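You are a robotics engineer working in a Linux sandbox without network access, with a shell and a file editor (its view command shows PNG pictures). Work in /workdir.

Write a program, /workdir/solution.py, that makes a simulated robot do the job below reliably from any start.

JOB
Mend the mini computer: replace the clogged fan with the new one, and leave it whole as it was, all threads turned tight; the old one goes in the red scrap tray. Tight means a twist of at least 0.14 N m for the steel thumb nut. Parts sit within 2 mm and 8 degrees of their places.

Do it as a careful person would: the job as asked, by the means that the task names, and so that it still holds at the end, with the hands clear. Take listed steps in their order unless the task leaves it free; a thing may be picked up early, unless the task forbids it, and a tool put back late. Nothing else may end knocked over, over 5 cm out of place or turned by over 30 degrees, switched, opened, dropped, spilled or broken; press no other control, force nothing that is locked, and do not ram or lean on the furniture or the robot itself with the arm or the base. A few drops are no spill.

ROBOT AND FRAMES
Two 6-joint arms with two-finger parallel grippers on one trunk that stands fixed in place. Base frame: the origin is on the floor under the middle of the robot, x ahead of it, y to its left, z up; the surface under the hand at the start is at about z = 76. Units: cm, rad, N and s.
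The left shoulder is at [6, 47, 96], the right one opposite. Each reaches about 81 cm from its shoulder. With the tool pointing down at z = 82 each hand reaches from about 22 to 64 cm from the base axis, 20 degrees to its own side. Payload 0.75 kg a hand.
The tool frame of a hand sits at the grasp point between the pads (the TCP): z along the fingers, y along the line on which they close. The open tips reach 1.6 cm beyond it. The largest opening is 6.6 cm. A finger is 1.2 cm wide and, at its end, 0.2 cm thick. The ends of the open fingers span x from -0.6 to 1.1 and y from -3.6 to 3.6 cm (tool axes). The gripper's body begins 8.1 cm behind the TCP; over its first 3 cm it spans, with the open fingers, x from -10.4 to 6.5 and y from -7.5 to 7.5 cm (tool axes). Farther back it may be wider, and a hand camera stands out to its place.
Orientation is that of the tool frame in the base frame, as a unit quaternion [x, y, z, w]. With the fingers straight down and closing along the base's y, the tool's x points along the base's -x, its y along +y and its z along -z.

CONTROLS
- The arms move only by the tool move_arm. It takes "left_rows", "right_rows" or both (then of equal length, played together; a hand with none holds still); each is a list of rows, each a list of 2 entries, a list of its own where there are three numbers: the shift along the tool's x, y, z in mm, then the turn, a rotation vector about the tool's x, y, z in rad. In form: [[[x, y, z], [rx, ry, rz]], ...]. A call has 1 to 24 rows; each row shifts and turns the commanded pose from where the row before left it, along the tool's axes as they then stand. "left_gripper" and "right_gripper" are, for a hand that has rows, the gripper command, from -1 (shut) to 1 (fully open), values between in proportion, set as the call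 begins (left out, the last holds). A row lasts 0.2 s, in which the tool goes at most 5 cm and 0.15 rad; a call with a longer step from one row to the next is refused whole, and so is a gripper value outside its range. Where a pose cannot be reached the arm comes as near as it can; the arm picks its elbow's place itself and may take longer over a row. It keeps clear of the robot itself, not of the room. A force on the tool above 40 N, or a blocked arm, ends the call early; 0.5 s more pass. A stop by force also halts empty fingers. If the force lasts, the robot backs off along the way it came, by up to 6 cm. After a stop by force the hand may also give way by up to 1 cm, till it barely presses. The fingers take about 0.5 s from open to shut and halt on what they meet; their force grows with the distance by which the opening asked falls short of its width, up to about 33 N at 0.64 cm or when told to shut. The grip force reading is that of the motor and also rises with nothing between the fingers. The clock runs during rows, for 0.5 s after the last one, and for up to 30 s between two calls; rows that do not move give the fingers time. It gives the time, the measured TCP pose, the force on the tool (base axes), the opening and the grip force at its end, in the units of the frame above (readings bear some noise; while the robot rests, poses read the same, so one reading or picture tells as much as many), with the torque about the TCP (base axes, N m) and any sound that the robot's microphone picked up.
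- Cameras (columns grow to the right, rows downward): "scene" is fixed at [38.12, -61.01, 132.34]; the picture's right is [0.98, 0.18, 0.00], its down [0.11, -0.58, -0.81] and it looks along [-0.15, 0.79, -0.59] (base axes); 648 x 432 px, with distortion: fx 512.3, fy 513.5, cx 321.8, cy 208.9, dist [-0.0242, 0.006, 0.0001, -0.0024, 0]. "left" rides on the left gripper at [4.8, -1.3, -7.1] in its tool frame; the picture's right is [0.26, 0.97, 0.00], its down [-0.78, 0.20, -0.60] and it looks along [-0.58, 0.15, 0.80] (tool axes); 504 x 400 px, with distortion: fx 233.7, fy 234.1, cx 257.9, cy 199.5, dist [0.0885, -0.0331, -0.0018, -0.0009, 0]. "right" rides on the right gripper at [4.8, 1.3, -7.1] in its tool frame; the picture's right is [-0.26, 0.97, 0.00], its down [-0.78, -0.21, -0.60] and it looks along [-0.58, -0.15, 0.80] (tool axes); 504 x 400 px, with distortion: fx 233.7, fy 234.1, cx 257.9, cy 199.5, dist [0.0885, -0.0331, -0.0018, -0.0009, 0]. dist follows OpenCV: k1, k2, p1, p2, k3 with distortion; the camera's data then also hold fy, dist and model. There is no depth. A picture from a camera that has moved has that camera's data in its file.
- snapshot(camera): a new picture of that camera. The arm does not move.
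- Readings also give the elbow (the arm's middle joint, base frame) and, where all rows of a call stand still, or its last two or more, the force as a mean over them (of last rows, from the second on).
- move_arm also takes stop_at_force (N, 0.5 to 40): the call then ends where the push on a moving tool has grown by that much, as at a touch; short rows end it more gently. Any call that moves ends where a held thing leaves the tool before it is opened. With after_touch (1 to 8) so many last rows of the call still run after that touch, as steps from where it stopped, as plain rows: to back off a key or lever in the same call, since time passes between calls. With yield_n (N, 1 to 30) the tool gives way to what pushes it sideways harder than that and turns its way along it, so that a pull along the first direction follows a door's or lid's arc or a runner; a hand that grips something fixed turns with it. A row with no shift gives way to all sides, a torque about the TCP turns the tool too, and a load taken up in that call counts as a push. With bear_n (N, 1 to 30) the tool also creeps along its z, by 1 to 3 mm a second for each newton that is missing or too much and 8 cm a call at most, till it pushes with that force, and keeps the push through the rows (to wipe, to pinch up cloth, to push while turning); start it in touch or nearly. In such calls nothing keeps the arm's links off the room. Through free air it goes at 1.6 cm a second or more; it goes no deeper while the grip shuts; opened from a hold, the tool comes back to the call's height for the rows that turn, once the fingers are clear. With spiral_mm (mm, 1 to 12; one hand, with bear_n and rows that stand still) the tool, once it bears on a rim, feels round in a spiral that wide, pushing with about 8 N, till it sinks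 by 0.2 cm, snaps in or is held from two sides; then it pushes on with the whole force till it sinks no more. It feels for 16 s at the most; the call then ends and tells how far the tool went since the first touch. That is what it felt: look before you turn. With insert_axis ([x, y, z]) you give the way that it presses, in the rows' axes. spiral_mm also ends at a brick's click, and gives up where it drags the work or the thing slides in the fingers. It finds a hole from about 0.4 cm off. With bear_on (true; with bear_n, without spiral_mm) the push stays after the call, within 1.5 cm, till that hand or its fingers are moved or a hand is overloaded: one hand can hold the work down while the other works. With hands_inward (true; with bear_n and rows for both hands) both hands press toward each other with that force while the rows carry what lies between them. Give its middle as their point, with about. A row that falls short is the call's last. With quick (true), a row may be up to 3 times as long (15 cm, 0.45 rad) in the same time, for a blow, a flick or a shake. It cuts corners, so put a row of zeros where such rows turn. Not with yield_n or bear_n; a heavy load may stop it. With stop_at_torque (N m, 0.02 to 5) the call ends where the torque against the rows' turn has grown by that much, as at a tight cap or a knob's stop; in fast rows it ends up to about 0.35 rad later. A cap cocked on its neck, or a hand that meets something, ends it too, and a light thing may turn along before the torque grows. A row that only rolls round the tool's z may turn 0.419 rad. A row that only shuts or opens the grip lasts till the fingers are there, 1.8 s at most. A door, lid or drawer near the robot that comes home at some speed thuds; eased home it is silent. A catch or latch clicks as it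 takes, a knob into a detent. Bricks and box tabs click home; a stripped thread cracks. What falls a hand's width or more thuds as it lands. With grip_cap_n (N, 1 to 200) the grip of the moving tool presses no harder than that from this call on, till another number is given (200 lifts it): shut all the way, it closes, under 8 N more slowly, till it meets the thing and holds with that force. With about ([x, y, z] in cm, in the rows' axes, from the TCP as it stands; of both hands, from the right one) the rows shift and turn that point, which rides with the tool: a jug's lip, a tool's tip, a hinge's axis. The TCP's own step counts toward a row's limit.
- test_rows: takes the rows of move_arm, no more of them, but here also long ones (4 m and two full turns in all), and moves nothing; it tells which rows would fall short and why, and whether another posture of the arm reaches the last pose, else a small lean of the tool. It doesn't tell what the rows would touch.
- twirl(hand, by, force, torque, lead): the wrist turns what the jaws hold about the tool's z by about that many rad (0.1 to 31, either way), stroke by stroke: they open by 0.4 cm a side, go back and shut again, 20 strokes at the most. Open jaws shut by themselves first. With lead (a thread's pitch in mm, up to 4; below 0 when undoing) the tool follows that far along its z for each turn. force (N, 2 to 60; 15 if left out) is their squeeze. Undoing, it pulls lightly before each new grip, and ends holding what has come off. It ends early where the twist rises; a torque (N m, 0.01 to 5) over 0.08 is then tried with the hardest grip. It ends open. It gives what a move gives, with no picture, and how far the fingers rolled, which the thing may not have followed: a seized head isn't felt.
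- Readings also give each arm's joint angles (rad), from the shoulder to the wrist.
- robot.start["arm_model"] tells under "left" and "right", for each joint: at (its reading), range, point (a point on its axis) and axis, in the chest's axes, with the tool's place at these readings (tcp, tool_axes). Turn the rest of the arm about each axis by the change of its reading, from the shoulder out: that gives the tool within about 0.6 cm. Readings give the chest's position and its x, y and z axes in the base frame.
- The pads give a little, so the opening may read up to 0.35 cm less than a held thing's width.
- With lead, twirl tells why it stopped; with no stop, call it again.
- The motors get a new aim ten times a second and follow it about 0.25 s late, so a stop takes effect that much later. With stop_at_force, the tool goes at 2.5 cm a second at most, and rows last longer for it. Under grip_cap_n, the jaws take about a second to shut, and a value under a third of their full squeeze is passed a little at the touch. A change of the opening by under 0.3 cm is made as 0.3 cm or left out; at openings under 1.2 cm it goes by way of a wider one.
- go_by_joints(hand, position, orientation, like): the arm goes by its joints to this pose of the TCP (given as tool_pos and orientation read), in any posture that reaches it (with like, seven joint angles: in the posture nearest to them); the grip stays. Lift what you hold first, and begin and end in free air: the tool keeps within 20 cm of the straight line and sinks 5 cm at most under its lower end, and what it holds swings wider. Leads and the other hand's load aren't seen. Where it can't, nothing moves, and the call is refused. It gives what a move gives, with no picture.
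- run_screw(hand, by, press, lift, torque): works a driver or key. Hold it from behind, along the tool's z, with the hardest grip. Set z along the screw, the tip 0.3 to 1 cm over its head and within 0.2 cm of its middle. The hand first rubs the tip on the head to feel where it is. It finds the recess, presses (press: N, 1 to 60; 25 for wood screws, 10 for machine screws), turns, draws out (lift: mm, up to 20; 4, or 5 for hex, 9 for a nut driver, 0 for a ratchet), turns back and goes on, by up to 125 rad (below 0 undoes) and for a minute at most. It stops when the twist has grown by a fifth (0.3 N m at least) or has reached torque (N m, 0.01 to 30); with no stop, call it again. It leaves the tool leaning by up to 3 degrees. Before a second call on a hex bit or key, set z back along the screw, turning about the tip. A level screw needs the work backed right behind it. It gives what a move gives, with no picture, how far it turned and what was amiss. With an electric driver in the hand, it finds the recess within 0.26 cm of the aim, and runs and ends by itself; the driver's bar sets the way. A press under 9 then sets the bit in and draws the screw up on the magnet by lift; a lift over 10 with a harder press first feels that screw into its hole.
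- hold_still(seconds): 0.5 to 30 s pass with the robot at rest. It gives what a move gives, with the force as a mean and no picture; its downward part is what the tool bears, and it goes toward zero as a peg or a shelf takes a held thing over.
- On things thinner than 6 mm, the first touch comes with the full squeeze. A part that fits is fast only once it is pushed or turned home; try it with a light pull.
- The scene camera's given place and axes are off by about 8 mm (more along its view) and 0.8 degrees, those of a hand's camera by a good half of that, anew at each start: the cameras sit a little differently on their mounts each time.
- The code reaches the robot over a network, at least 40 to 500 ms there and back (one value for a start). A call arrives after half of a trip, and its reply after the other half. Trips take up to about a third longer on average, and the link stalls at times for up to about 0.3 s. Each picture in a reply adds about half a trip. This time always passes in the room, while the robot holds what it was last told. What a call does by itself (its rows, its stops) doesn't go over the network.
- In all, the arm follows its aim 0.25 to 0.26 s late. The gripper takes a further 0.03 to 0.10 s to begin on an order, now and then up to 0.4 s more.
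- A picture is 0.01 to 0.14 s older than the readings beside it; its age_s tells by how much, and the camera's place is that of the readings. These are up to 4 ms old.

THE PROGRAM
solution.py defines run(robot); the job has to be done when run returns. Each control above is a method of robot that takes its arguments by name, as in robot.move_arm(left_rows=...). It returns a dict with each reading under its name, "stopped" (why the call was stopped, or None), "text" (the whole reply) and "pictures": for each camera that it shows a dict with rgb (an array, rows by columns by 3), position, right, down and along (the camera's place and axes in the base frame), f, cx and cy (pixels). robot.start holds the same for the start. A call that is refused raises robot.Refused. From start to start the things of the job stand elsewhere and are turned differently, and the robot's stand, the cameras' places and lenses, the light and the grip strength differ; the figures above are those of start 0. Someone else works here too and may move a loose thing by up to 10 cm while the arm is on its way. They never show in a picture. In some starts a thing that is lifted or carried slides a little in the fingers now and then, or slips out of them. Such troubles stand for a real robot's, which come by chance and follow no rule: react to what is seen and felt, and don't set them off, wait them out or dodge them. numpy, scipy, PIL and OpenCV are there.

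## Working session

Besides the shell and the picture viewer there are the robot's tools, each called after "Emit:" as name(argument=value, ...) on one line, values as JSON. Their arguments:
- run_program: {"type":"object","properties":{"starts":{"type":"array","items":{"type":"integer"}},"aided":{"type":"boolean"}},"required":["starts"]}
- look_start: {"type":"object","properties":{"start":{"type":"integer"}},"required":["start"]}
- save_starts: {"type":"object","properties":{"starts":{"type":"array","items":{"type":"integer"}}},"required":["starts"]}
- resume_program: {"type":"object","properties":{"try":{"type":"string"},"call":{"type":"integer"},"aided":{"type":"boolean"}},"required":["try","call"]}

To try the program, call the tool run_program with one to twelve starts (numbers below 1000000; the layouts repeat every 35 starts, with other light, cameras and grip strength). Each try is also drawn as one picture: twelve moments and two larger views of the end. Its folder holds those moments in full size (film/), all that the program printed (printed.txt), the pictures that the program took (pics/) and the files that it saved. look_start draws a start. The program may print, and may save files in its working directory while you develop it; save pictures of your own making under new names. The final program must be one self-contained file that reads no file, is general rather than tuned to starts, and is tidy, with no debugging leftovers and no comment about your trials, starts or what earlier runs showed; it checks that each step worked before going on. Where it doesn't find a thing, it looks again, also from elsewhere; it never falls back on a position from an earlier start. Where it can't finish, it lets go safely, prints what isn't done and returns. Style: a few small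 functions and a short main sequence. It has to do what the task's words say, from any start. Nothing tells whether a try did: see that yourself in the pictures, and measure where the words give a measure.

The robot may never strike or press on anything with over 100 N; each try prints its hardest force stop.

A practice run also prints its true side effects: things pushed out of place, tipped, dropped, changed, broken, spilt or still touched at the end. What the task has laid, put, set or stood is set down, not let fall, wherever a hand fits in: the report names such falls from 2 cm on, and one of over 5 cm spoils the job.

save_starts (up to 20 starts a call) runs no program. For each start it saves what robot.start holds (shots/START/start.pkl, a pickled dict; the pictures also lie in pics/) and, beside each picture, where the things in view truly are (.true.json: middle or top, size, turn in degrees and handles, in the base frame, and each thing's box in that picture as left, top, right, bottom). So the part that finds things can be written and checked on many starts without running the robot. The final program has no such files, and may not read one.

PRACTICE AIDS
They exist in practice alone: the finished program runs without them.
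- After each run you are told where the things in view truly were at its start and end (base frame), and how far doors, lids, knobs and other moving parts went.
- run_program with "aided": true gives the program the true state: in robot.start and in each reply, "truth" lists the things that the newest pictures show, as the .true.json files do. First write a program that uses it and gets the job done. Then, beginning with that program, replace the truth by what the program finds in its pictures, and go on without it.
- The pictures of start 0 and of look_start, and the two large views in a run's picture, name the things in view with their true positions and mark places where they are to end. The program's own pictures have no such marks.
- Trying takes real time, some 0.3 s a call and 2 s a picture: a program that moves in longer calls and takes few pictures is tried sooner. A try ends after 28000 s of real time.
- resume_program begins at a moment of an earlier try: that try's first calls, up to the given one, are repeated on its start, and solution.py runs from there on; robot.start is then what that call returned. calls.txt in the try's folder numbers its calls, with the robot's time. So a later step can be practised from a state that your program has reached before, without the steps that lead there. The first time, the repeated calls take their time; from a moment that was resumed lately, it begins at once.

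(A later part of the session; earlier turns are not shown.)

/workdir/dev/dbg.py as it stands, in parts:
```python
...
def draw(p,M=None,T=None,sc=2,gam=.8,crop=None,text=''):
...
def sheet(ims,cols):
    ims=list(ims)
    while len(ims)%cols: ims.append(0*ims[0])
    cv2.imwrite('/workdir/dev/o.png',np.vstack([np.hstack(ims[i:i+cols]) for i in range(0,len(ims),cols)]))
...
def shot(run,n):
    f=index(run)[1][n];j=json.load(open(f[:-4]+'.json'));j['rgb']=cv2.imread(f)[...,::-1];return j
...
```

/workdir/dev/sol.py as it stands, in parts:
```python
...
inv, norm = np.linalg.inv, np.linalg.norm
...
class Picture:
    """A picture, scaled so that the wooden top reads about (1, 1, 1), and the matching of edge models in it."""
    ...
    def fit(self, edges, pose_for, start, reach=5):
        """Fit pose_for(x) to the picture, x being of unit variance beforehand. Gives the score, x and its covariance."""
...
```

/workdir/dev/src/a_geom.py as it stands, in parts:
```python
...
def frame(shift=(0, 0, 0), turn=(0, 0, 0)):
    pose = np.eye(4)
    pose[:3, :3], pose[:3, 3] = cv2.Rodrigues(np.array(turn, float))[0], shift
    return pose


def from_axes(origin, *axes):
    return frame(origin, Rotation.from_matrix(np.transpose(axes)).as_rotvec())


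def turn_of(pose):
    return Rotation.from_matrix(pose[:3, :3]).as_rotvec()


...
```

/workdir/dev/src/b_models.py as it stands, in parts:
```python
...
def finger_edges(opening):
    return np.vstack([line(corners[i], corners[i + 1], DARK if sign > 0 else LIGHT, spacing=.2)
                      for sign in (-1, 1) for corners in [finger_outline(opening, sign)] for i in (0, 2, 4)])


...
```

```bash
cd /workdir/dev; cat src/h_job.py; cat wrap.py
```

```text
# ---------------------------------------------------------------- the job

THREAD_TURN, THREAD_DEPTH = 38, .5
TIGHT = .14


def look_round(bench):
    """Find the things and the free parts of the top, and get to know both hands."""
    picture = bench.scene()
    bench.top.survey(picture, 200, [])
    for thing in (bench.tray, bench.case, bench.new_fan):
        if not bench.spot(thing, picture):
            raise Trouble(f"the {thing.name} is not to be seen")
    for hand in sorted(bench.hands, key=lambda hand: hand is bench.nearest_hand(bench.case)):
        thing = bench.case if hand is bench.nearest_hand(bench.case) else min(
            (bench.case, bench.tray), key=lambda thing: norm(thing.place[:2] - hand.shoulder))
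        for _ in bench.overlook(bench.use(hand), thing.place, 11):
            if not hand.calibrated:
                hand.calibrate()
            hand.grip(6.6)
            if hand.calibrated and hand.look(thing, [(thing.place, 0, 12)], bench.others(thing)):
                bench.top.survey(hand.view(), 30, bench.others())
        if not hand.calibrated:
            raise Trouble(f"the {hand.side} camera does not see its fingers")
        for x in (42, 28):
            bench.travel(hand, on_table((x, 26 * hand.sign, 0), 18) @ grasp(0, 0))
            bench.top.survey(hand.view(), 42, bench.others())
    bench.home = bench.case.place
    bench.top.clear(bench.case, 2)


def places_near(bench, middle):
    """Places round a given one where the case has room, and how far from it they are."""
    shifts = np.array(list(itertools.product(range(-16, 17), range(-16, 17), np.arange(-10, 11) * .15)))
    room = bench.room(bench.case, middle + shifts)
    return middle + shifts[room > 0], (norm(shifts * [1, 1, 6], axis=1) - np.minimum(room, 2))[room > 0]


def shift_case(bench, places, costs):
    """Set the case at the cheapest of these places; tells whether a hand was fit to."""
    case = bench.case
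    hand, hold = bench.choose(case, lambda hand, hold: bench.best_place(hand, case, hold, places, costs)[0])
    if hand:
        place = bench.best_place(hand, case, hold, places, costs)[1]
        bench.take(hand, case, hold)
        bench.set_down(hand, place)
    return hand is not None


def suits(bench, hand, places, spare):
    """Where a hand reaches both studs from straight above, and the other hand one of them aslant."""
    studs = [places[:, :2] + end * STUD * np.c_[np.cos(places[:, 2]), np.sin(places[:, 2])] for end in (1, -1)]
    return ((norm(studs - hand.shoulder, axis=2).max(0) < 58.5 - spare)
            & (norm(studs - hand.partner.shoulder, axis=2).min(0) < 72 - spare))


def bring_case_near(bench):
    """Move the case if the working hand does not reach it well. That is the hand with more room to put things aside."""
    parking, _ = bench.free_places(bench.lid, lambda places: 0)
    hands = sorted(bench.hands, key=lambda hand: -(norm(parking[:, :2] - hand.shoulder, axis=1) < 56).sum())
    for hand in [bench.worker] if bench.worker else hands:
        places, costs = places_near(bench, bench.case.place)
        fit = suits(bench, hand, places, 2.5)
        if suits(bench, hand, bench.case.place[None], 0)[0] or shift_case(bench, places[fit], costs[fit]):
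            bench.worker = hand
            return hand
    raise Trouble("the case cannot be brought within reach")


def over_stud(bench, nut, height=None, along=.15):
    """The tool's pose, in the case's frame, round a nut that is this high above the lid, with the lid in the camera's view."""
    if height is None:
        height = THREAD_DEPTH * np.clip(bench.undone[nut] / THREAD_TURN, 0, 1)
    for turn in (.4, 0, .8, -.4, 1.2):
        pose = raised(frame(nut.seat), height) @ grasp(.35, (nut.seat[0] < 0) * PI + bench.worker.sign * turn, along=along)
        if bench.worker.solve(bench.case.pose @ pose, roll=2.7) is not None:
            return pose
    raise Trouble("a nut is out of reach")


def come_to_nut(bench, nut):
    hand = bench.use(bring_case_near(bench))
    hand.grip(3.6)
    bench.approach(hand, bench.case, over_stud(bench, nut), 1.7)
    bench.align(hand, bench.case, over_stud(bench, nut), .17)


def regrip(bench, nut, turn):
    """Let go of the nut, centre the hand on it anew and take it again, ready for a turn."""
    hand, pose = bench.worker, over_stud(bench, nut)
    hand.press(0)
    hand.grip(3.3)
    hand.roll(hand.roll_for(bench.case.pose @ pose))
    bench.align(hand, bench.case, pose, .17)
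    hand.wind_up(turn)
    hand.grip(0)
    if not 1.7 < hand.opening < 2.3:
        nut.lay(place_of(hand.pose), LID_TOP, fallen=True)
        raise Trouble("the fingers missed the nut")


def turn_nut(bench, nut, by, press, twist, step=.41):
    """Turn a nut, bearing on it so that the case stays put. Tells whether that was ended by a twist of so many N m."""
    hand = bench.worker
    regrip(bench, nut, by)
    hand.press(press)
    start = hand.angles[5]
    try:
        return hand.roll(by, step, stop_at_torque=twist)
    finally:
        bench.undone[nut] += hand.spin * (hand.angles[5] - start)


def take_off_nut(bench, nut):
    if nut.place is not None:
        return
    come_to_nut(bench, nut)
    binds = 0
    for _ in range(14):
        if turn_nut(bench, nut, STROKE, min(7 + binds, 13), min(.05 + .01 * binds, .1)):
            binds += 1
            turn_nut(bench, nut, .4, 15, .4, .1)
        if bench.undone[nut] > THREAD_TURN + 3:
            regrip(bench, nut, 0)
            if lift_from_case(bench, nut, THREAD_DEPTH, 1):
                return bench.put_aside(bench.worker)
    raise Trouble("a nut does not come off")


def lift_from_case(bench, part, height, rise):
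    """Grip a part at a height over its seat and lift it; if the case comes along, set it down again."""
    hand, low, seat = bench.worker, bench.worker.pose, raised(frame(part.seat), height)
    bench.close_on(hand, part, bench.case.pose @ seat)
    for more in np.arange(.3, 3, .4):
        hand.go(raised(low, rise + more), .3, touching=True)
        risen = hand.pose[2, 3] - low[2, 3]
        if risen > rise:
            break
    if hand.left_behind(bench.case, seat[:3, 3], risen):
        return True
    hand.go(low, .3, touching=True)
    hand.load = None
    return False


def take_off_lid(bench):
    if bench.lid.place is not None:
        return
    hand, case, lid = bench.use(bench.worker), bench.case, bench.lid
    pose = min((raised(hold, RIM) for hold in lid.grasps), key=lambda pose: bench.effort(hand, case.pose @ pose, case))
    hand.grip(6.6)
    bench.approach(hand, case, pose, 1.3)
    bench.align(hand, case, pose, .17)
    bench.close_on(hand, lid, raised(case.pose, RIM))
    case.edges = CLOGGED_CASE
    hand.settle(raised(hand.pose, 3.5), .3, .4)
    bench.put_aside(hand)


def plan_pull(bench):
    """Poses in the case's frame for the hand that pulls the fan and for the one that pinches a stud, well apart."""
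    case, worker, helper, options = bench.case, bench.worker, bench.worker.partner, []
    pulls = [grasp(SEAT + .35, yaw, tilt) for yaw in (PI / 2, -PI / 2) for tilt in (0, .25, -.25, .5, -.5)]
    pinches = [frame([end * STUD, 0, 3.6], [0, 0, yaw]) @ frame(turn=[0, PI + tilt, 0]) @ frame([-.38, 0, -1.1])
               for end in (1, -1) for yaw in np.arange(24) * PI / 12 for tilt in (.5, .65, .8, -.7, -.85, -1)]
    pulls, pinches = ([pose for pose in poses if hand.reaches(case.pose @ pose, raised(case.pose @ pose, 6))
                       and bench.clearance(hand, case.pose @ pose, 5, case) > .2] for hand, poses in ((worker, pulls), (helper, pinches)))
    for pull, pinch in itertools.product(pulls, pinches):
        middles, radii = helper.spheres(pinch, .5)
        apart = min((norm(middles[:, None] - others, axis=2) - radii[:, None] - sizes).min()
                    for others, sizes in (worker.spheres(raised(pull, rise), 4.8) for rise in (0, 2, 4, 6)))
        if apart > -.3:
            options.append((min(apart, .8) - norm(pull[:2, 2]) + .5 * min(pinch[2, 0], 0), pull, pinch))
    if not options:
        raise Trouble("the hands cannot both get at the case")
    return max(options, key=lambda option: option[0])[1:]


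def pull_old_fan(bench):
    """The fan is a push fit, so one hand holds the case down by a stud while the other pulls."""
    case, worker = bench.case, bring_case_near(bench)
    helper, (pull, pinch) = worker.partner, plan_pull(bench)
    case.edges = CLOGGED_CASE
    bench.use(helper).grip(5)
    bench.approach(helper, case, pinch, 2.2)
    helper.grip(2.4)
    helper.settle(case.pose @ pinch, .2, .5)
    helper.grip(0)
    if helper.opening < .2:
        raise Trouble("the fingers missed the stud")
    helper.press(6)
    worker.grip(4.8)
    bench.approach(worker, case, pull, 3, 3)
    bench.align(worker, case, raised(pull, 1.2), .15)
    bench.align(worker, case, pull, .2)
    case.edges = EMPTY_CASE
    if not lift_from_case(bench, bench.old_fan, 0, 1.7):
        case.edges = CLOGGED_CASE
        raise Trouble("the old fan does not come out")
    worker.go(raised(worker.pose, 3))
    helper.relax()
    helper.grip(1.6)
    helper.go(raised(helper.pose @ frame([0, 0, -2]), .7), .5)
    helper.go(helper.pose @ frame([0, 0, -7]))
    bench.rest(helper)


def scrap_old_fan(bench):
    fan, tray = bench.old_fan, bench.tray

    def into_tray(hand, hold):
        places = tray.place + np.outer(np.arange(24), [0, 0, PI / 12])
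        return bench.best_place(hand, fan, hold, places, np.zeros(24), .4)

    if fan.place is None:
        pull_old_fan(bench)
    for _ in range(5):
        if fan.place is not None and tray.distance(fan.pose[:3, 3]) == 0:
            return
        hand = next((hand for hand in bench.hands if hand.load), None)
        if hand is None:
            hand, hold = bench.choose(fan, lambda hand, hold: into_tray(hand, hold)[0])
            if hand:
                bench.take(hand, fan, hold)
        place = hand and into_tray(hand, inv(hand.in_hand))[1]
        if place is None:
            bench.pass_on(fan, bench.nearest_hand(tray))
            continue
        pose = frame([0, 0, .4], [0, 0, place[2] - tray.place[2]])
        bench.approach(hand, tray, pose @ inv(hand.in_hand), 3)
        bench.set_down(hand, place_of(tray.pose @ pose), .4)
    raise Trouble("the old fan does not get to the tray")


def take_upright(bench, thing, fits=lambda hold: True):
    """Take a thing from straight above with the working hand, passing it nearer first if need be."""
    for _ in range(4):
        hand, hold = bench.choose(thing, lambda hand, hold: 0 if hand is bench.worker and hold[2, 2] < -.999 and fits(hold) else np.inf)
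        if hand:
            return bench.take(hand, thing, hold)
        bench.pass_on(thing, bench.worker)
    raise Trouble(f"the {thing.name} does not get within reach")


def fit_new_fan(bench):
    hand, case, fan = bench.worker, bench.case, bench.new_fan
    take_upright(bench, fan)
    seats = [frame([0, 0, SEAT], [0, 0, quarter * PI / 2]) for quarter in range(4)]
    seat = min((seat for seat in seats if abs((seat @ inv(hand.in_hand))[0, 1]) > .7),
               key=lambda seat: abs(hand.roll_for(case.pose @ seat @ inv(hand.in_hand)) + hand.spin * hand.angles[5]))
    bench.approach(hand, case, seat @ inv(hand.in_hand), 3.3)
    for _ in range(3):
        hand.check_load()
        bench.align(hand, case, raised(seat, 1.4) @ inv(hand.in_hand), .15)
        bench.align(hand, case, raised(seat, .7) @ inv(hand.in_hand), .1)
        hand.heard = ""
        hand.go(case.pose @ seat @ inv(hand.in_hand), .25, touching=True)
        for force in (12, 18, 22, 26, 29, 32):
            hand.press(force)
            if "snap" in hand.heard:
                case.edges = WALLS
                return bench.release(hand, 4.5)
        hand.press(0)
    raise Trouble("the new fan does not snap in")


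def search_pattern(spacing):
    """Offsets in rings round a point."""
    return [np.zeros(2)] + [ring * spacing * np.array([np.cos(a), np.sin(a)]) for ring in (1, 2) for a in np.arange(6 * ring) * PI * 5 / (3 * ring)]


def put_on_lid(bench):
    """The held lid hides the case, so it is lined up crosswise and rolled back; then it tries for the studs, a little apart each time."""
    hand, case, lid = bench.worker, bench.case, bench.lid
    case.edges = WALLS
    bench.travel(hand, case.pose @ raised(lid.grasps[int(abs(hand.roll_for(case.pose @ lid.grasps[0])) > PI / 2)], 8))
    bench.find(hand, case)
    take_upright(bench, lid, lambda hold: hand.solve(case.pose @ raised(hold, RIM), roll=2.9) is not None)

    def holding(offset, height):
        return frame([*offset, height]) @ inv(hand.in_hand)

    turn = -1.25 * np.sign(hand.spin * hand.solve(case.pose @ holding((0, 0), RIM))[5])
    across = frame(turn=[0, 0, -turn])
    case.edges = CASE_ENDS
    bench.align(hand, case, holding((0, 0), STUD_TOP + 1.2) @ across, .3)
    for offset in search_pattern(.14):
        hand.check_load()
        bench.align(hand, case, holding(offset, STUD_TOP + .6) @ across, .08)
        hand.roll(hand.roll_for(case.pose @ holding(offset, STUD_TOP + .6)))
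        for depth in (-.1, .4, .9):
            hand.go(case.pose @ holding(offset, STUD_TOP - depth), .25, touching=True)
            ends = apply(hand.check_load(), [[STUD, 0, 0], [-STUD, 0, 0]])[:, 2] - TABLE
            if ends.max() > STUD_TOP - depth + .45:
                break
        else:
            hand.go(raised(hand.pose, RIM - .2 - ends.mean()), .3, touching=True)
            case.edges = SHUT_CASE
            return bench.release(hand, 4)
        hand.relax()
        hand.settle(raised(hand.pose, STUD_TOP + .6 - ends.min()), .2, .3)
        hand.roll(turn)
    raise Trouble("the lid does not go over the studs")


def put_on_nut(bench, nut):
    hand, case = bring_case_near(bench), bench.case
    bench.undone[nut] = THREAD_TURN
    take_upright(bench, nut)
    hand.check_load()

    def holding(offset, height):
        pose = frame([*offset, 0]) @ over_stud(bench, nut, height - LID_TOP, 0)
        return pose @ frame([0, 0, 1.95] - hand.in_hand[:3, 3])

    bench.approach(hand, case, holding((0, 0), STUD_TOP), 1.5)
    for offset in search_pattern(.15):
        hand.check_load()
        bench.align(hand, case, holding(offset, STUD_TOP + .35), .08)
        hand.go(case.pose @ holding(offset, STUD_TOP - .55), .25, touching=True)
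        hand.look(case)
        if hand.check_load()[2, 3] < TABLE + STUD_TOP - .3:
            hand.load = None
            return hand.relax()
        hand.relax()
        hand.go(raised(hand.pose, .5), .3)
    raise Trouble("a nut does not go on its stud")


def screw_on_nut(bench, nut):
    """Run the nut down in strokes. Where it binds, turn it slowly under a hard press till the twist is well over tight."""
    hand, binds = bench.worker, 0
    (come_to_nut if nut.place is None else put_on_nut)(bench, nut)
    for _ in range(16):
        press, step = (13, .2) if bench.undone[nut] < 1.3 * STROKE else (8, .41)
        if not turn_nut(bench, nut, -STROKE, press, .05, step):
            continue
        seated = bench.undone[nut] < 3
        if turn_nut(bench, nut, -.5, min(15 + 3 * binds, 24), max(1.45 - .1 * binds, 1.1) * TIGHT, .05):
            if seated:
                hand.grip(3.6)
                return hand.settle(raised(hand.pose, 4), .5, 1)
            turn_nut(bench, nut, 2, 13, .1)
        binds += seated
    raise Trouble("a nut does not get tight")


def put_case_back(bench):
    shift = bench.case.place - bench.home
    if norm(shift[:2]) > 4 or abs(shift[2]) > .45:
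        if not shift_case(bench, *places_near(bench, bench.home)):
            raise Trouble("the case cannot be put back")


def let_go(bench):
    """After trouble: note what has slipped away, and lift the empty hands clear."""
    for hand in bench.hands:
        if hand.load and abs(hand.opening - hand.load.size[1]) > .6:
            hand.load.lay(place_of(hand.pose @ hand.in_hand), fallen=True)
            hand.load = None
        if hand.load is None and hand.pose[2, 3] < TABLE + 10:
            hand.relax()
            hand.grip(hand.opening + 1)
            hand.go(raised(hand.pose @ frame([0, 0, -3]), 3), 1)


def tidy_up(bench):
    """Put aside what is still held, and what has fallen unless it lies flat on the table or back on its seat."""
    for hand in bench.hands:
        if hand.load:
            bench.put_aside(bench.use(hand))
    for thing in bench.others():
        if thing.fallen:
            hand = bench.use(bench.nearest_hand(thing))
            hand.grip(6.6)
            next(bench.overlook(hand, thing.place, 9))
            bench.find(hand, thing)
            flat = norm(thing.lie[1:]) < .12
            if flat and thing.seat and norm((apply(inv(bench.case.pose), thing.pose[:3, 3]) - thing.seat) * [1, 1, .4]) < .4:
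                thing.lay(None)
            elif flat and thing.lie[0] < .8:
                thing.lay(thing.place, .4 * (bench.tray.distance(raised(thing.pose, .5)[:3, 3]) == 0))
            else:
                hand, hold = bench.choose(thing, lambda hand, hold: 0)
                if hand is None:
                    raise Trouble(f"the {thing.name} lies where no hand gets at it")
                bench.take(hand, thing, hold)
                bench.put_aside(hand)


def attempt(bench, step, *arguments):
    """Do a step, starting it again after trouble. Tells whether it worked."""
    for tries in range(7):
        try:
            if tries:
                let_go(bench)
                tidy_up(bench)
            step(bench, *arguments)
            return True
        except (Trouble, bench.robot.Refused) as trouble:
            print(f"{step.__name__.replace('_', ' ')}: {trouble}")
    return False


def withdraw(bench):
    for hand in bench.hands:
        bench.rest(hand)


def run(robot):
    bench = Bench(robot)
    first, second = bench.nuts
    steps = [(look_round,), (take_off_nut, first), (take_off_nut, second), (take_off_lid,), (scrap_old_fan,),
             (fit_new_fan,), (put_on_lid,), (screw_on_nut, first), (screw_on_nut, second), (put_case_back,)]
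    while steps and attempt(bench, *steps[0]):
        del steps[0]
    if steps:
        print("Not done:", ", ".join(step[0].__name__.replace("_", " ") for step in steps))
        attempt(bench, let_go)
    attempt(bench, withdraw)
"""Dev harness: logging, truth errors, checkpoints."""
import sys,pickle,os,time,functools,traceback
sys.path.insert(0,'/workdir/dev')
import sol
from sol import *
from dbg import draw
G=dict(n=0,t=0,truth=[],depth=0,looks=[],reply=None)
LOG=None
def log(*a):
    print('%4d %6.1f '%(G['n'],G['t'])+'  '*G['depth']+' '.join(str(np.round(x,2)) if isinstance(x,(np.ndarray,float)) else str(x) for x in a),file=LOG,flush=True)
class Proxy:
    def __init__(s,r): s.r=r;s.start=r.start;s.Refused=r.Refused
    def __getattr__(s,name):
        f=getattr(s.r,name)
        def g(**k):
            G['n']+=1
            try: r=f(**k)
            except s.Refused as e: log('REFUSED',name,e);raise
            if name=='hold_still': log('hold',k)
            G['t']=r.get('t',G['t']) or G['t']
            if 'truth' in r and name=='snapshot': G['truth']=r['truth']
            if name!='snapshot': G['reply']=r
            h=[l for l in r['text'].split('\n') if 'heard' in l]
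            if h or r['stopped']: log('!!',name,h,r['stopped'],[k for k in r if 'heard' in k or 'sound' in k])
            return r
        return g
NAMES={'case':'mini computer case','lid':'vented lid','nut':'steel thumb nut','old fan':'clogged fan','new fan':'new fan','tray':'red scrap tray'}
def tr(thing,pose):
    t=[x for x in G['truth'] if x['name']==NAMES[thing.name] and 'centre' in x]
    if not t: return None
    t=min(t,key=lambda x:norm(np.array(x['centre'][:2])-pose[:2,3]))
    return t
def err(thing,pose):
    t=tr(thing,pose)
    if not t: return ''
    d=pose[:3,3]-[*t['centre'][:2],t['foot_top_z'][0]]
    return 'err %s %.1f tilt %s'%(np.round(d,2),np.degrees(wrap(place_of(pose)[2]-np.radians(t['yaw']),thing.period or 1e-9)),t['tilt'])
last={}
def keep(cls,name):
    f=getattr(cls,name)
    def g(*a,**k):
        last[name]=r=f(*a,**k);return r
    setattr(cls,name,g)
def save_pic(p,M,T,text):
    os.makedirs('v',exist_ok=True)
    cv2.imwrite('v/%04d.jpg'%G['n'],draw(p,M,T,2,text='%d %s'%(G['n'],text)),[1,85])
    G['looks'].append((G['n'],text,{k:v for k,v in p.shot.items() if k!='rgb'},p.camera,T,G['truth']))
def score_of(p,M,T):
    px,n,way,w,seen=p.find_edges(M,T,1.5)
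    return w@np.exp(-.5*(way/.7)**2)/max(seen.sum(),.4*p.faces(M,inv(T)[:3,3]).sum()+1),seen.sum()
def nm(x):
    return x.side if isinstance(x,Hand) else x.name if isinstance(x,Thing) else x if isinstance(x,(int,float,str)) else np.round(x[:3,3],2) if isinstance(x,np.ndarray) and x.shape==(4,4) else np.round(x,2) if isinstance(x,np.ndarray) and x.size<4 else ''
def trace(owner,name,after=None):
    f=getattr(owner,name)
    @functools.wraps(f)
    def g(*a,**k):
        if not after: log(name,*[nm(x) for x in a])
        G['depth']+=1
        try: r=f(*a,**k)
        finally: G['depth']-=1
        if after: after(r,*a,**k)
        return r
    setattr(owner,name,g)
def after_look(r,hand,thing,*a,**k):
    p=last['view'];T=inv(hand.pose@hand.mount)@thing.pose;s,n=score_of(p,thing.edges,T)
    log('look',hand.side,thing.name,bool(r),'s %.2f n %d'%(s,n),thing.place,thing.lie if thing.fallen else '',err(thing,thing.pose),'tool',(inv(thing.pose)@hand.pose)[:3,3])
    save_pic(p,thing.edges,T,'%s %.2f'%(thing.name,s))
def after_load(r,hand,*a,**k):
    p=last['view'];T=inv(hand.mount)@hand.in_hand;s,n=score_of(p,hand.load.edges,T)
    log('load',hand.side,hand.load.name,'s %.2f n %d'%(s,n),hand.in_hand[:3,3],'at',r[:3,3],'tilt %.1f'%np.degrees(np.arccos(min(1,r[2,2]))),err(hand.load,r))
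    save_pic(p,hand.load.edges,T,'held %s %.2f'%(hand.load.name,s))
def force(h): r=G['reply'];return r[h.side+'_ft_force'][2]
def install():
    keep(Hand,'view')
    def record(name):
        f=getattr(Hand,name)
        def g(h,*a,**k):
            import copy
            r,h.robot=h.robot,None;h.partner.robot=None;st=copy.deepcopy((h,a));h.robot=h.partner.robot=r
            out=f(h,*a,**k);st[0].angles=h.angles.copy();G.setdefault('calls',[]).append((G['n'],name,*st));return out
        setattr(Hand,name,g)
    record('look');record('check_load');record('left_behind')
    trace(Hand,'left_behind',lambda r,*a:log('left_behind',r,a[-1]))
    trace(Hand,'look',after_look);trace(Hand,'check_load',after_load)
    trace(Hand,'calibrate',lambda r,h:log('calibrate',h.side,h.calibrated,h.mount[:3,3]))
    trace(Arm,'press',lambda r,h,f:log('press',h.side,f,'F',force(h),'z %.2f'%h.pose[2,3]))
    trace(Arm,'grip',lambda r,h,f:log('grip',h.side,f,h.opening))
    trace(Arm,'roll',lambda r,h,f,*a,**k:log('roll',h.side,float(f),r,'tw %.3f'%G['reply'][h.side+'_wrist_torque'][2],'F',force(h),'q6 %.2f'%h.angles[5],'z %.2f'%h.pose[2,3]))
    for owner,names in ((Bench,'rest find approach take set_down park pass_on release spot'),(sol,'turn_nut lift_from_case shift_case bring_case_near take_upright let_go tidy_up plan_pull pull_old_fan put_on_nut')):
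        for n in names.split():
            if hasattr(owner,n): trace(owner,n)
    go,send=Arm.go,Arm.send
    def go2(h,goal,step=2.5,touching=False):
        rec=dict(side=h.side,n=G['n'],start=h.angles.copy(),was=h.wanted.copy(),aim0=h.aim.copy(),slack=h.slack.copy(),touching=touching,load=h.load and h.load.name,step=step)
        try: go(h,goal,step,touching)
        finally: rec.update(end=h.angles.copy(),wanted=h.wanted.copy(),aims=last.get('aims'),J=h.chain(h.angles)[1]);G.setdefault('gos',[]).append(rec)
    rows=Arm.rows
    def rows2(h,aims): last['aims']=np.array(aims);return rows(h,aims)
    Arm.go,Arm.rows=go2,rows2
    f=sol.attempt
    def attempt(bench,step,*a):
        G['step']=G.get('step',-1)+1
        if G['step']<G.get('skip',0): return True
        if G['step']>=G.get('until',99): raise SystemExit
        robot=bench.robot;bench.robot=None
        for h in bench.hands:h.robot=None
        os.makedirs('ck',exist_ok=True);pickle.dump((bench,G['n']),open('ck/%d.pkl'%G['step'],'wb'))
        bench.robot=robot
        for h in bench.hands:h.robot=robot
        log('=== STEP',G['step'],step.__name__);G.setdefault('marks',[]).append('%d:%d'%(G['step'],G['n']))
        return f(bench,step,*a)
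    sol.attempt=attempt
    sol.print=lambda *a:(print(G['n'],*a),log('PRINT',*a))
def main(robot,resume=None,until=99,fix=None):
    global LOG
    LOG=open('log.txt','w');install();robot=Proxy(robot);G['until']=until;t0=time.process_time()
    if resume:
        bench,G['n']=pickle.load(open('/workdir/runs/%s/ck/%d.pkl'%resume,'rb'));G['skip']=resume[1]
        bench.robot=robot
        for h in bench.hands:h.robot=robot
        if fix: fix(bench)
        sol.Bench.__new__=lambda cls,*a:bench;sol.Bench.__init__=lambda *a:None
    try: sol.run(robot)
    except SystemExit: pass
    except Exception: traceback.print_exc(limit=-4,file=sys.stdout);log(traceback.format_exc())
    finally:
        pickle.dump(G['looks'],open('looks.pkl','wb'));pickle.dump(G.get('gos'),open('gos.pkl','wb'));pickle.dump(G.get('calls'),open('calls.pkl','wb'))
        print('calls',G['n'],'t',G['t'],'cpu %.0f'%(time.process_time()-t0),' '.join(G.get('marks',[])))
```

```bash
cd /workdir/runs; ls | tail -12; grep -n "STEP" 038_start7/log.txt; awk '$1>=660 && $1<=760' 038_start7/log.txt | cut -c1-190
```

```text
034_start7
035_start3
036_start3
037_start3
038_start1
038_start11
038_start13
038_start14
038_start17
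038_start21
038_start3
038_start7
1:   0    0.0 === STEP 0 look_round
27:  47   89.3 === STEP 1 take_off_nut
150: 192  324.6 === STEP 2 take_off_nut
254: 310  527.5 === STEP 3 take_off_lid
270: 333  565.1 === STEP 4 scrap_old_fan
329: 414  705.0 === STEP 5 fit_new_fan
359: 457  775.9 === STEP 6 put_on_lid
382: 489  825.4 === STEP 7 screw_on_nut
494: 615 1023.2 === STEP 8 screw_on_nut
724: 865 1378.8 === STEP 9 let_go
728: 868 1384.2 === STEP 10 withdraw
 660 1094.8   press left 0 F -1.0 z 82.04
 662 1096.5   load left nut s 0.74 n 35 [0.18 0.   1.9 ] at [37.58  7.91 80.66] tilt 0.9 err [-0.12  0.11  0.16] 0.0 tilt 1
 664 1098.2   look left case True s 0.66 n 105 [36.38  3.42 -1.8 ]  err [-0.12  0.22  0.  ] -0.2 tilt 0 tool [-4.9  -0.13  6.37]
 666 1100.2   look left case True s 0.65 n 99 [36.38  3.45 -1.8 ]  err [-0.12  0.25  0.  ] -0.3 tilt 0 tool [-5.   -0.24  6.42]
 668 1102.2   look left case True s 0.65 n 99 [36.37  3.42 -1.8 ]  err [-0.13  0.22  0.  ] -0.2 tilt 0 tool [-4.97 -0.31  6.33]
 670 1104.1   look left case True s 0.66 n 100 [36.36  3.42 -1.8 ]  err [-0.14  0.22  0.  ] -0.2 tilt 0 tool [-4.94 -0.27  6.51]
 672 1106.1   look left case True s 0.68 n 108 [36.31  3.45 -1.8 ]  err [-0.19  0.25  0.  ] -0.3 tilt 0 tool [-4.86 -0.16  6.48]
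 674 1108.7   look left case True s 0.62 n 102 [36.31  3.45 -1.8 ]  err [-0.19  0.25  0.  ] -0.1 tilt 0 tool [-4.95 -0.16  5.97]
 675 1108.7   load left nut s 0.76 n 35 [0.18 0.   1.9 ] at [37.3   8.12 80.07] tilt 1.1 err [-0.3   0.22 -0.03] -0.0 tilt 1
 676 1110.5   press left 0 F -1.8 z 82.01
 678 1112.2   load left nut s 0.75 n 35 [0.18 0.   1.9 ] at [37.25  8.21 80.63] tilt 1.0 err [-0.25  0.11  0.03] 0.0 tilt 1
 680 1113.9   look left case True s 0.64 n 99 [36.24  3.44 -1.8 ]  err [-0.26  0.24  0.  ] -0.3 tilt 0 tool [-5.19 -0.13  6.78]
 682 1115.8   look left case True s 0.67 n 100 [36.31  3.43 -1.8 ]  err [-0.19  0.23  0.  ] -0.2 tilt 0 tool [-5.01 -0.28  6.53]
 684 1117.8   look left case True s 0.66 n 102 [36.28  3.43 -1.8 ]  err [-0.22  0.23  0.  ] -0.2 tilt 0 tool [-5.03 -0.16  6.72]
 686 1119.8   look left case True s 0.66 n 100 [36.27  3.43 -1.8 ]  err [-0.23  0.23  0.  ] -0.3 tilt 0 tool [-5.05 -0.18  6.73]
 688 1121.8   look left case True s 0.67 n 104 [36.24  3.46 -1.8 ]  err [-0.26  0.26  0.  ] -0.2 tilt 0 tool [-5.   -0.12  6.7 ]
 690 1124.6   look left case True s 0.63 n 102 [36.24  3.52 -1.79]  err [-0.26  0.22  0.  ] -0.8 tilt 0 tool [-4.97 -0.1   5.71]
 691 1124.6   load left nut s 0.81 n 35 [0.17 0.   1.9 ] at [37.27  8.21 79.8 ] tilt 0.6 err [-0.23  0.21  0.  ] -0.0 tilt 0
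 692 1126.5   press left 0 F -1.3 z 81.71
 692 1126.5 turn_nut  nut -5.6 8 0.05 0.41
 693 1127.5   press left 0 F -1.9 z 81.71
 694 1128.6   grip left 3.3 3.3
 695 1129.6   roll left 0.01 False tw -0.040 F 0.1 q6 2.61 z 81.79
 697 1131.1   look left case True s 0.61 n 118 [36.22  3.51 -1.8 ]  err [-0.28  0.21  0.  ] 0.0 tilt 0 tool [-4.95 -0.05  5.63]
 698 1132.7   roll left 0.18 False tw -0.020 F -1.6 q6 2.80 z 81.59
 699 1133.9   grip left 0 1.94
 700 1135.0   press left 8 F 6.7 z 81.55
 701 1139.4   roll left -5.6 False tw 0.010 F 8.4 q6 -2.79 z 81.47
 701 1139.4 turn_nut  nut -5.6 8 0.05 0.41
 702 1140.5   press left 0 F -0.8 z 81.47
 703 1141.5   grip left 3.3 3.34
 704 1145.2   roll left 5.41 False tw -0.050 F -0.1 q6 2.61 z 81.55
 706 1146.7   look left case True s 0.61 n 130 [36.39  3.75 -1.75]  err [-0.31  0.25  0.  ] -0.2 tilt 0 tool [-4.56  0.2   5.83]
 708 1148.6   look left case True s 0.61 n 112 [36.39  3.75 -1.75]  err [-0.31  0.25  0.  ] -0.2 tilt 0 tool [-5.01 -0.1   5.54]
 709 1150.2   roll left 0.14 False tw -0.020 F -0.6 q6 2.80 z 81.54
 710 1151.2   grip left 0 1.9
 711 1152.3   press left 8 F 5.8 z 81.54
 712 1157.2   roll left -5.6 False tw 0.050 F 3.4 q6 -2.79 z 81.46
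 712 1157.2 turn_nut  nut -5.6 8 0.05 0.41
 713 1158.2   press left 0 F -2.5 z 81.46
 714 1159.2   grip left 3.3 3.3
 715 1162.9   roll left 5.46 False tw 0.000 F -1.7 q6 2.66 z 81.66
 717 1164.5   look left case True s 0.61 n 117 [36.55  3.97 -1.7 ]  err [-0.25  0.27  0.  ] -0.5 tilt 0 tool [-4.86  0.08  5.61]
 718 1166.1   roll left 0.14 False tw -0.020 F -1.3 q6 2.80 z 81.61
 719 1167.1   grip left 0 1.93
 720 1168.2   press left 8 F 4.2 z 81.61
 721 1173.0   roll left -5.6 False tw -0.020 F 4.5 q6 -2.80 z 81.49
 721 1173.0 turn_nut  nut -5.6 8 0.05 0.41
 722 1174.1   press left 0 F -0.2 z 81.53
 723 1175.2   grip left 3.3 3.32
 724 1178.6   roll left 5.1 False tw -0.030 F -2.0 q6 2.30 z 81.57
 726 1180.1   look left case True s 0.44 n 103 [36.65  4.59 -1.7 ]  err [-0.15  0.79  0.  ] -0.5 tilt 0 tool [-4.25 -0.17  5.61]
 728 1182.2   look left case False s 0.15 n 85 [36.65  4.59 -1.7 ]  err [-0.15  0.79  0.  ] -0.5 tilt 0 tool [-4.88 -0.05  5.61]
 728 1182.2 PRINT screw on nut: the case is out of sight
 728 1182.2 let_go 
 729 1183.8   press left 0 F -2.2 z 81.68
 730 1184.8   grip left 4.32 4.32
 731 1187.3 tidy_up 
 731 1187.3 bring_case_near 
 731 1187.3 rest  right
 732 1188.5 grip left 3.6 3.62
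 732 1188.5 approach  left case [-4.94 -0.06  5.53] 1.7
 733 1190.6   find  left case
 734 1190.6     look left case True s 0.82 n 125 [36.42  3.98 -1.69]  err [-0.38  0.18  0.  ] 0.0 tilt 0 tool [-5.52  0.09 11.23]
 736 1194.4   look left case True s 0.64 n 119 [36.5   3.94 -1.7 ]  err [-0.3   0.14  0.  ] -0.2 tilt 0 tool [-4.99 -0.22  7.17]
 740 1200.5 look left case True s 0.44 n 84 [36.52  3.97 -1.68]  err [-0.28  0.17  0.  ] 0.5 tilt 0 tool [-4.94  0.07  5.53]
 740 1200.5 turn_nut  nut -5.6 8 0.05 0.41
 741 1202.1   press left 0 F -0.2 z 81.53
 742 1203.4   grip left 3.3 3.32
 743 1204.5   roll left 0.01 False tw -0.050 F -1.5 q6 2.32 z 81.53
 745 1206.0   look left case True s 0.47 n 86 [36.48  3.93 -1.7 ]  err [-0.32  0.13  0.  ] -0.4 tilt 0 tool [-4.89 -0.04  5.44]
 746 1207.8   roll left 0.48 False tw 0.010 F -1.2 q6 2.80 z 81.48
 747 1209.0   grip left 0 1.94
 748 1210.1   press left 8 F 9.0 z 81.48
 749 1215.7   roll left -5.6 False tw 0.080 F 4.1 q6 -2.79 z 81.40
 749 1215.7 turn_nut  nut -5.6 8 0.05 0.41
 750 1216.8   press left 0 F 0.0 z 81.40
 751 1217.8   grip left 3.3 3.34
 752 1221.3   roll left 5.11 False tw -0.070 F -0.5 q6 2.31 z 81.44
 754 1223.0   look left case True s 0.44 n 102 [36.64  4.67 -1.67]  err [-0.26  0.77  0.  ] -0.5 tilt 0 tool [-4.22 -0.06  5.4 ]
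 756 1225.3   look left case False s 0.27 n 80 [36.64  4.67 -1.67]  err [-0.26  0.77  0.  ] -0.5 tilt 0 tool [-4.94 -0.17  5.35]
 756 1225.3 PRINT screw on nut: the case is out of sight
 756 1225.3 let_go 
 757 1226.8   press left 0 F 0.6 z 81.38
 758 1227.9   grip left 4.34 4.35
 759 1230.4 tidy_up 
 759 1230.4 bring_case_near 
 759 1230.4 rest  right
 760 1231.4 grip left 3.6 3.64
 760 1231.4 approach  left case [-4.95  0.    5.46] 1.7
```

```bash
cd /workdir/dev; cat pv.py; python pv.py 0.5 3 038_start7:717 726 728 734 736 740
```

```text
"""pv.py scale cols run:n ...  raw or annotated pictures"""
from dbg import *
sc=float(sys.argv[1]);ims=[];run=None
for a in sys.argv[3:]:
    if ':' in a: run,a=a.split(':')
    f='%s/v/%04d.jpg'%(index(run)[0],int(a))
    im=cv2.imread(f) if os.path.exists(f) else cv2.resize(shot(run,int(a))['rgb'][...,::-1],(1008,800 if shot(run,int(a))['rgb'].shape[0]==400 else 672))
    ims.append(cv2.resize(im[:640],None,fx=sc,fy=sc,interpolation=cv2.INTER_AREA))
sheet(ims,int(sys.argv[2]))
```

View /workdir/dev/o.png

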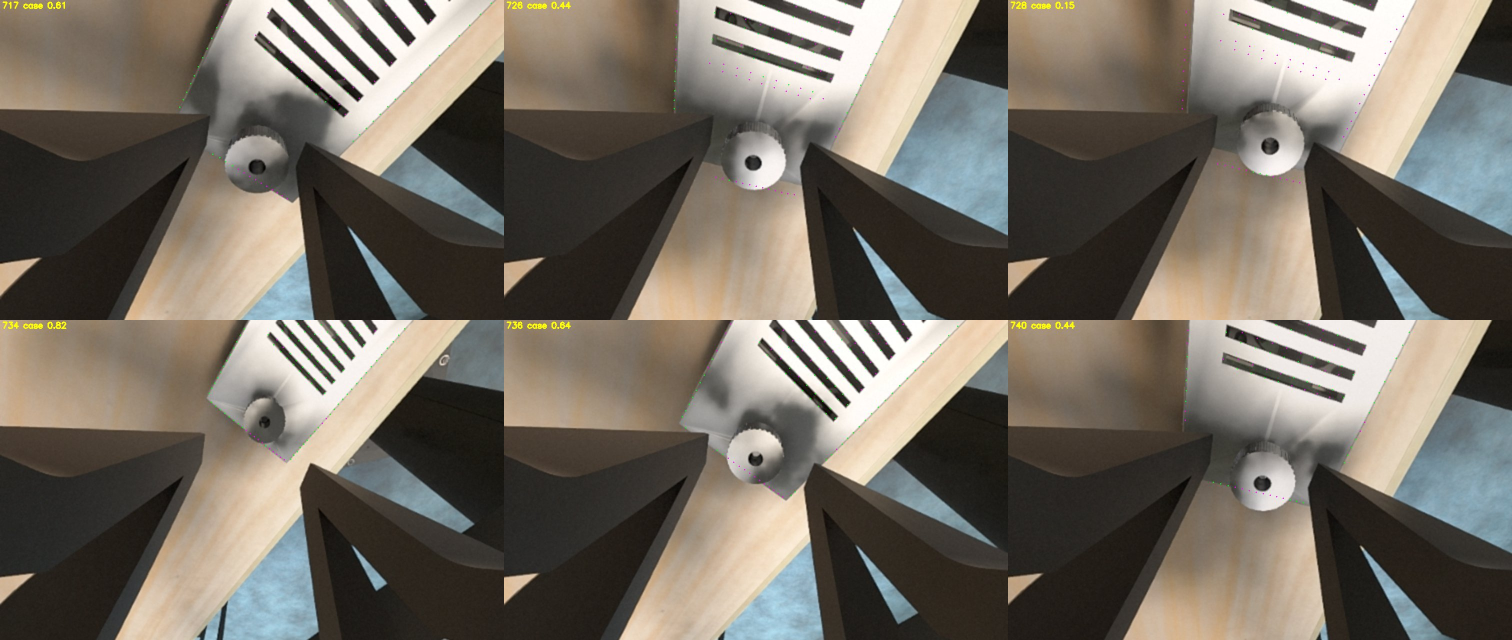

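```bash
cd /workdir/dev; head -40 ../runs/038_start21/log.txt | cut -c1-170; python pv.py 0.5 3 038_start21:6 10 12 17 19 038_start7:740; cat dbg.py
```

```text
   0    0.0 === STEP 0 look_round
   0    0.0 rest  left
   1    3.7 rest  right
   3    6.9 spot  tray 
   3    6.9 spot  case 
   3    6.9 spot  new fan 
   3    6.9 rest  left
   5   18.8   grip right 6.6 6.61
   6   18.8 calibrate right False [ 4.8   1.27 -7.06]
   7   21.2 grip right 6.6 6.61
   9   27.3   grip right 6.6 6.61
  11   29.8   grip right 2.2 2.17
  12   29.8 calibrate right False [ 4.8   1.27 -7.06]
  13   31.9 grip right 6.6 6.61
  16   42.3   grip right 6.6 6.61
  18   45.2   grip right 2.2 2.17
  19   45.2 calibrate right False [ 4.8   1.27 -7.06]
  20   47.6 grip right 6.6 6.58
  20   47.6 PRINT look round: the right camera does not see its fingers
  20   47.6 let_go 
  20   47.6 tidy_up 
  20   47.6 rest  left
  20   47.6 rest  right
  22   52.0 spot  tray 
  22   52.0 spot  case 
  22   52.0 PRINT look round: the case is not to be seen
  22   52.0 let_go 
  22   52.0 tidy_up 
  22   52.0 rest  left
  22   52.0 rest  right
  23   52.0 spot  tray 
  23   52.0 spot  case 
  23   52.0 PRINT look round: the case is not to be seen
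  23   52.0 let_go 
  23   52.0 tidy_up 
  23   52.0 rest  left
  23   52.0 rest  right
  24   52.0 spot  tray 
  24   52.0 spot  case 
  24   52.0 PRINT look round: the case is not to be seen
import sys,time,json,pickle,os;sys.path.insert(0,'/workdir/dev')
from sol import *
np.set_printoptions(precision=2,suppress=True,linewidth=200)
def draw(p,M=None,T=None,sc=2,gam=.8,crop=None,text=''):
    im=cv2.resize((255*(p.shot['rgb'][...,::-1]/255)**gam).astype(np.uint8),None,fx=sc,fy=sc,interpolation=cv2.INTER_CUBIC)
    if M is not None:
        px,n,way,w,seen=p.find_edges(M,T,1.5)
        for u,a,b,c in zip(px,way,w,seen):
            if c: cv2.circle(im,tuple(np.round((u+.5)*sc-.5).astype(int).tolist()),1,(0,255,0) if b>.4 and abs(a)<.8 else (255,0,255),-1)
        if crop:
            c=np.round(p.project(T[:3,3])*sc).astype(int);k=int(crop*sc);im=cv2.copyMakeBorder(im,k,k,k,k,0);c=np.clip(c,0,np.array(im.shape[1::-1])-2*k);im=im[c[1]:c[1]+2*k,c[0]:c[0]+2*k].copy()
    cv2.putText(im,text,(4,16),0,.55,(0,255,255),2)
    return im
def sheet(ims,cols):
    ims=list(ims)
    while len(ims)%cols: ims.append(0*ims[0])
    cv2.imwrite('/workdir/dev/o.png',np.vstack([np.hstack(ims[i:i+cols]) for i in range(0,len(ims),cols)]))
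def start(s): return pickle.load(open(f'/workdir/shots/{s}/start.pkl','rb'))
def true(s,cam,n):
    t=[x for x in json.load(open(f'/workdir/shots/{s}/pics/000_{cam}.true.json'))['things'] if x['name']==n and 'centre' in x]
    return t and t[0]
SD=np.array([1,1,1.5,.06,.06,.1])
def fit6(p,M,T0,reach=5,SD=SD):
    f=lambda x:T0@frame((SD*x)[:3],(SD*x)[3:]);sc,x,_=p.fit(M,f,np.zeros(6),reach);return sc,f(x)

import glob,functools
@functools.lru_cache(None)
def index(run):
    d=glob.glob('/workdir/runs/'+run)[0]
    ns=[int(l.split()[0]) for l in open(d+'/calls.txt') if 'snapshot' in l]
    fs=sorted((f for f in glob.glob(d+'/pics/*.png') if not os.path.basename(f).startswith('000')),key=lambda f:int(os.path.basename(f).split('_')[0]))
    return d,dict(zip(ns[::-1],fs[::-1]))
def shot(run,n):
    f=index(run)[1][n];j=json.load(open(f[:-4]+'.json'));j['rgb']=cv2.imread(f)[...,::-1];return j
def looks(run): return pickle.load(open(index(run)[0]+'/looks.pkl','rb'))
def ck(run,k): return pickle.load(open(index(run)[0]+'/ck/%d.pkl'%k,'rb'))[0]
def mapim(b,marks=(),sc=2):
    im=cv2.cvtColor((b.top.bare*160+40).astype(np.uint8),cv2.COLOR_GRAY2BGR)
    for t in b.others(): im[b.top.distance(t)<.1]=(0,140,255)
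    for h in b.hands: im[np.abs(norm(b.top.cells[...,:2]-h.shoulder,axis=2)-58)<.15]=(255,0,0)
    for m in marks: im[tuple(((np.array(m[:2])-b.top.CORNER)/.25).astype(int))]=(0,0,255)
    return cv2.resize(im[::-1,::-1],None,fx=sc,fy=sc,interpolation=cv2.INTER_NEAREST)
```

View /workdir/dev/o.png

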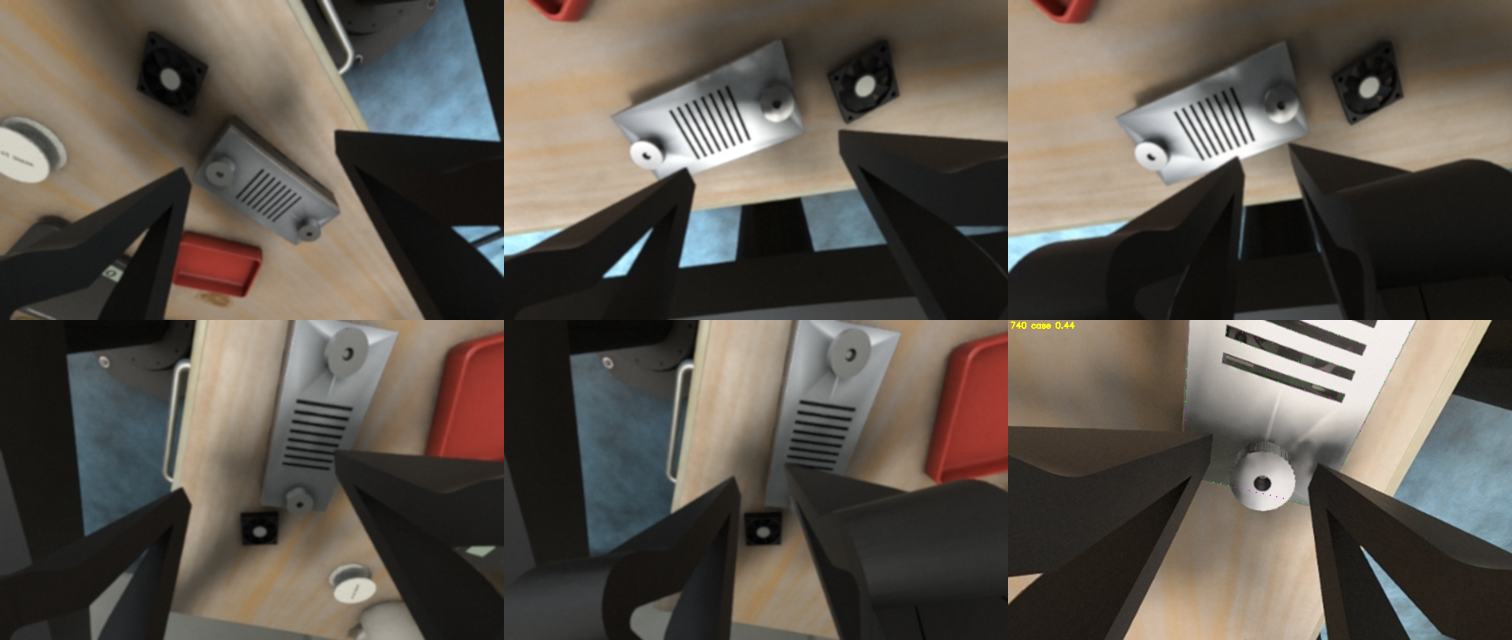

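```bash
cd /workdir/dev; cat > t1.py <<'E'
from dbg import *
s=-1
M0=from_axes([4.8, -1.27 * s, -7.06], [.2562 * s, .9666, 0], [-.7758, .2055 * s, -.5966], [-.5767, .1532 * s, .8025])
ims=[]
for pair in ((6,),(10,12),(17,19)):
    mount, doubt = M0, np.diag([.25, .25, .45, .005, .005, .005])
    for n,(opening, guesses, reach) in zip(pair,((6.61, (-3, -1, 1, 3), 12), (2.17, (0,), 5))):
        p=Picture(shot('038_start21',n));edges=finger_edges(opening)
        score, x, left = max((p.fit(edges, lambda x: inv(mount @ frame(*np.split(doubt @ x, 2))), [*guess, 0, 0, 0], reach) for guess in itertools.product(guesses, repeat=3)), key=lambda fit: fit[0])
        mount, doubt = mount @ frame(*np.split(doubt @ x, 2)), doubt @ np.linalg.cholesky(left)
        print(n,round(score,2),x,mount[:3,3],np.degrees(turn_of(inv(M0)@mount)))
        ims.append(draw(p,edges,inv(mount),3)[360:900,400:1200])
sheet(ims[1:],2)
E
python t1.py
```

```text
6 0.72 [-0.12  0.64 -1.11 -0.16 -0.06 -0.14] [ 4.97  1.29 -7.56] [-0.05 -0.02 -0.04]
10 0.83 [-0.12  0.72 -1.17 -0.25  0.07 -0.63] [ 4.97  1.28 -7.59] [-0.07  0.02 -0.18]
12 0.75 [-0.07  0.34 -0.18 -0.47 -0.05 -0.05] [ 4.97  1.28 -7.61] [-0.06  0.03 -0.27]
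17 0.81 [-0.12  0.77 -1.21 -0.27  0.06 -0.53] [ 4.97  1.28 -7.61] [-0.08  0.02 -0.15]
19 0.67 [-0.22  0.23 -0.14 -0.19 -0.27 -0.03] [ 4.97  1.27 -7.63] [-0.06  0.05 -0.22]
```

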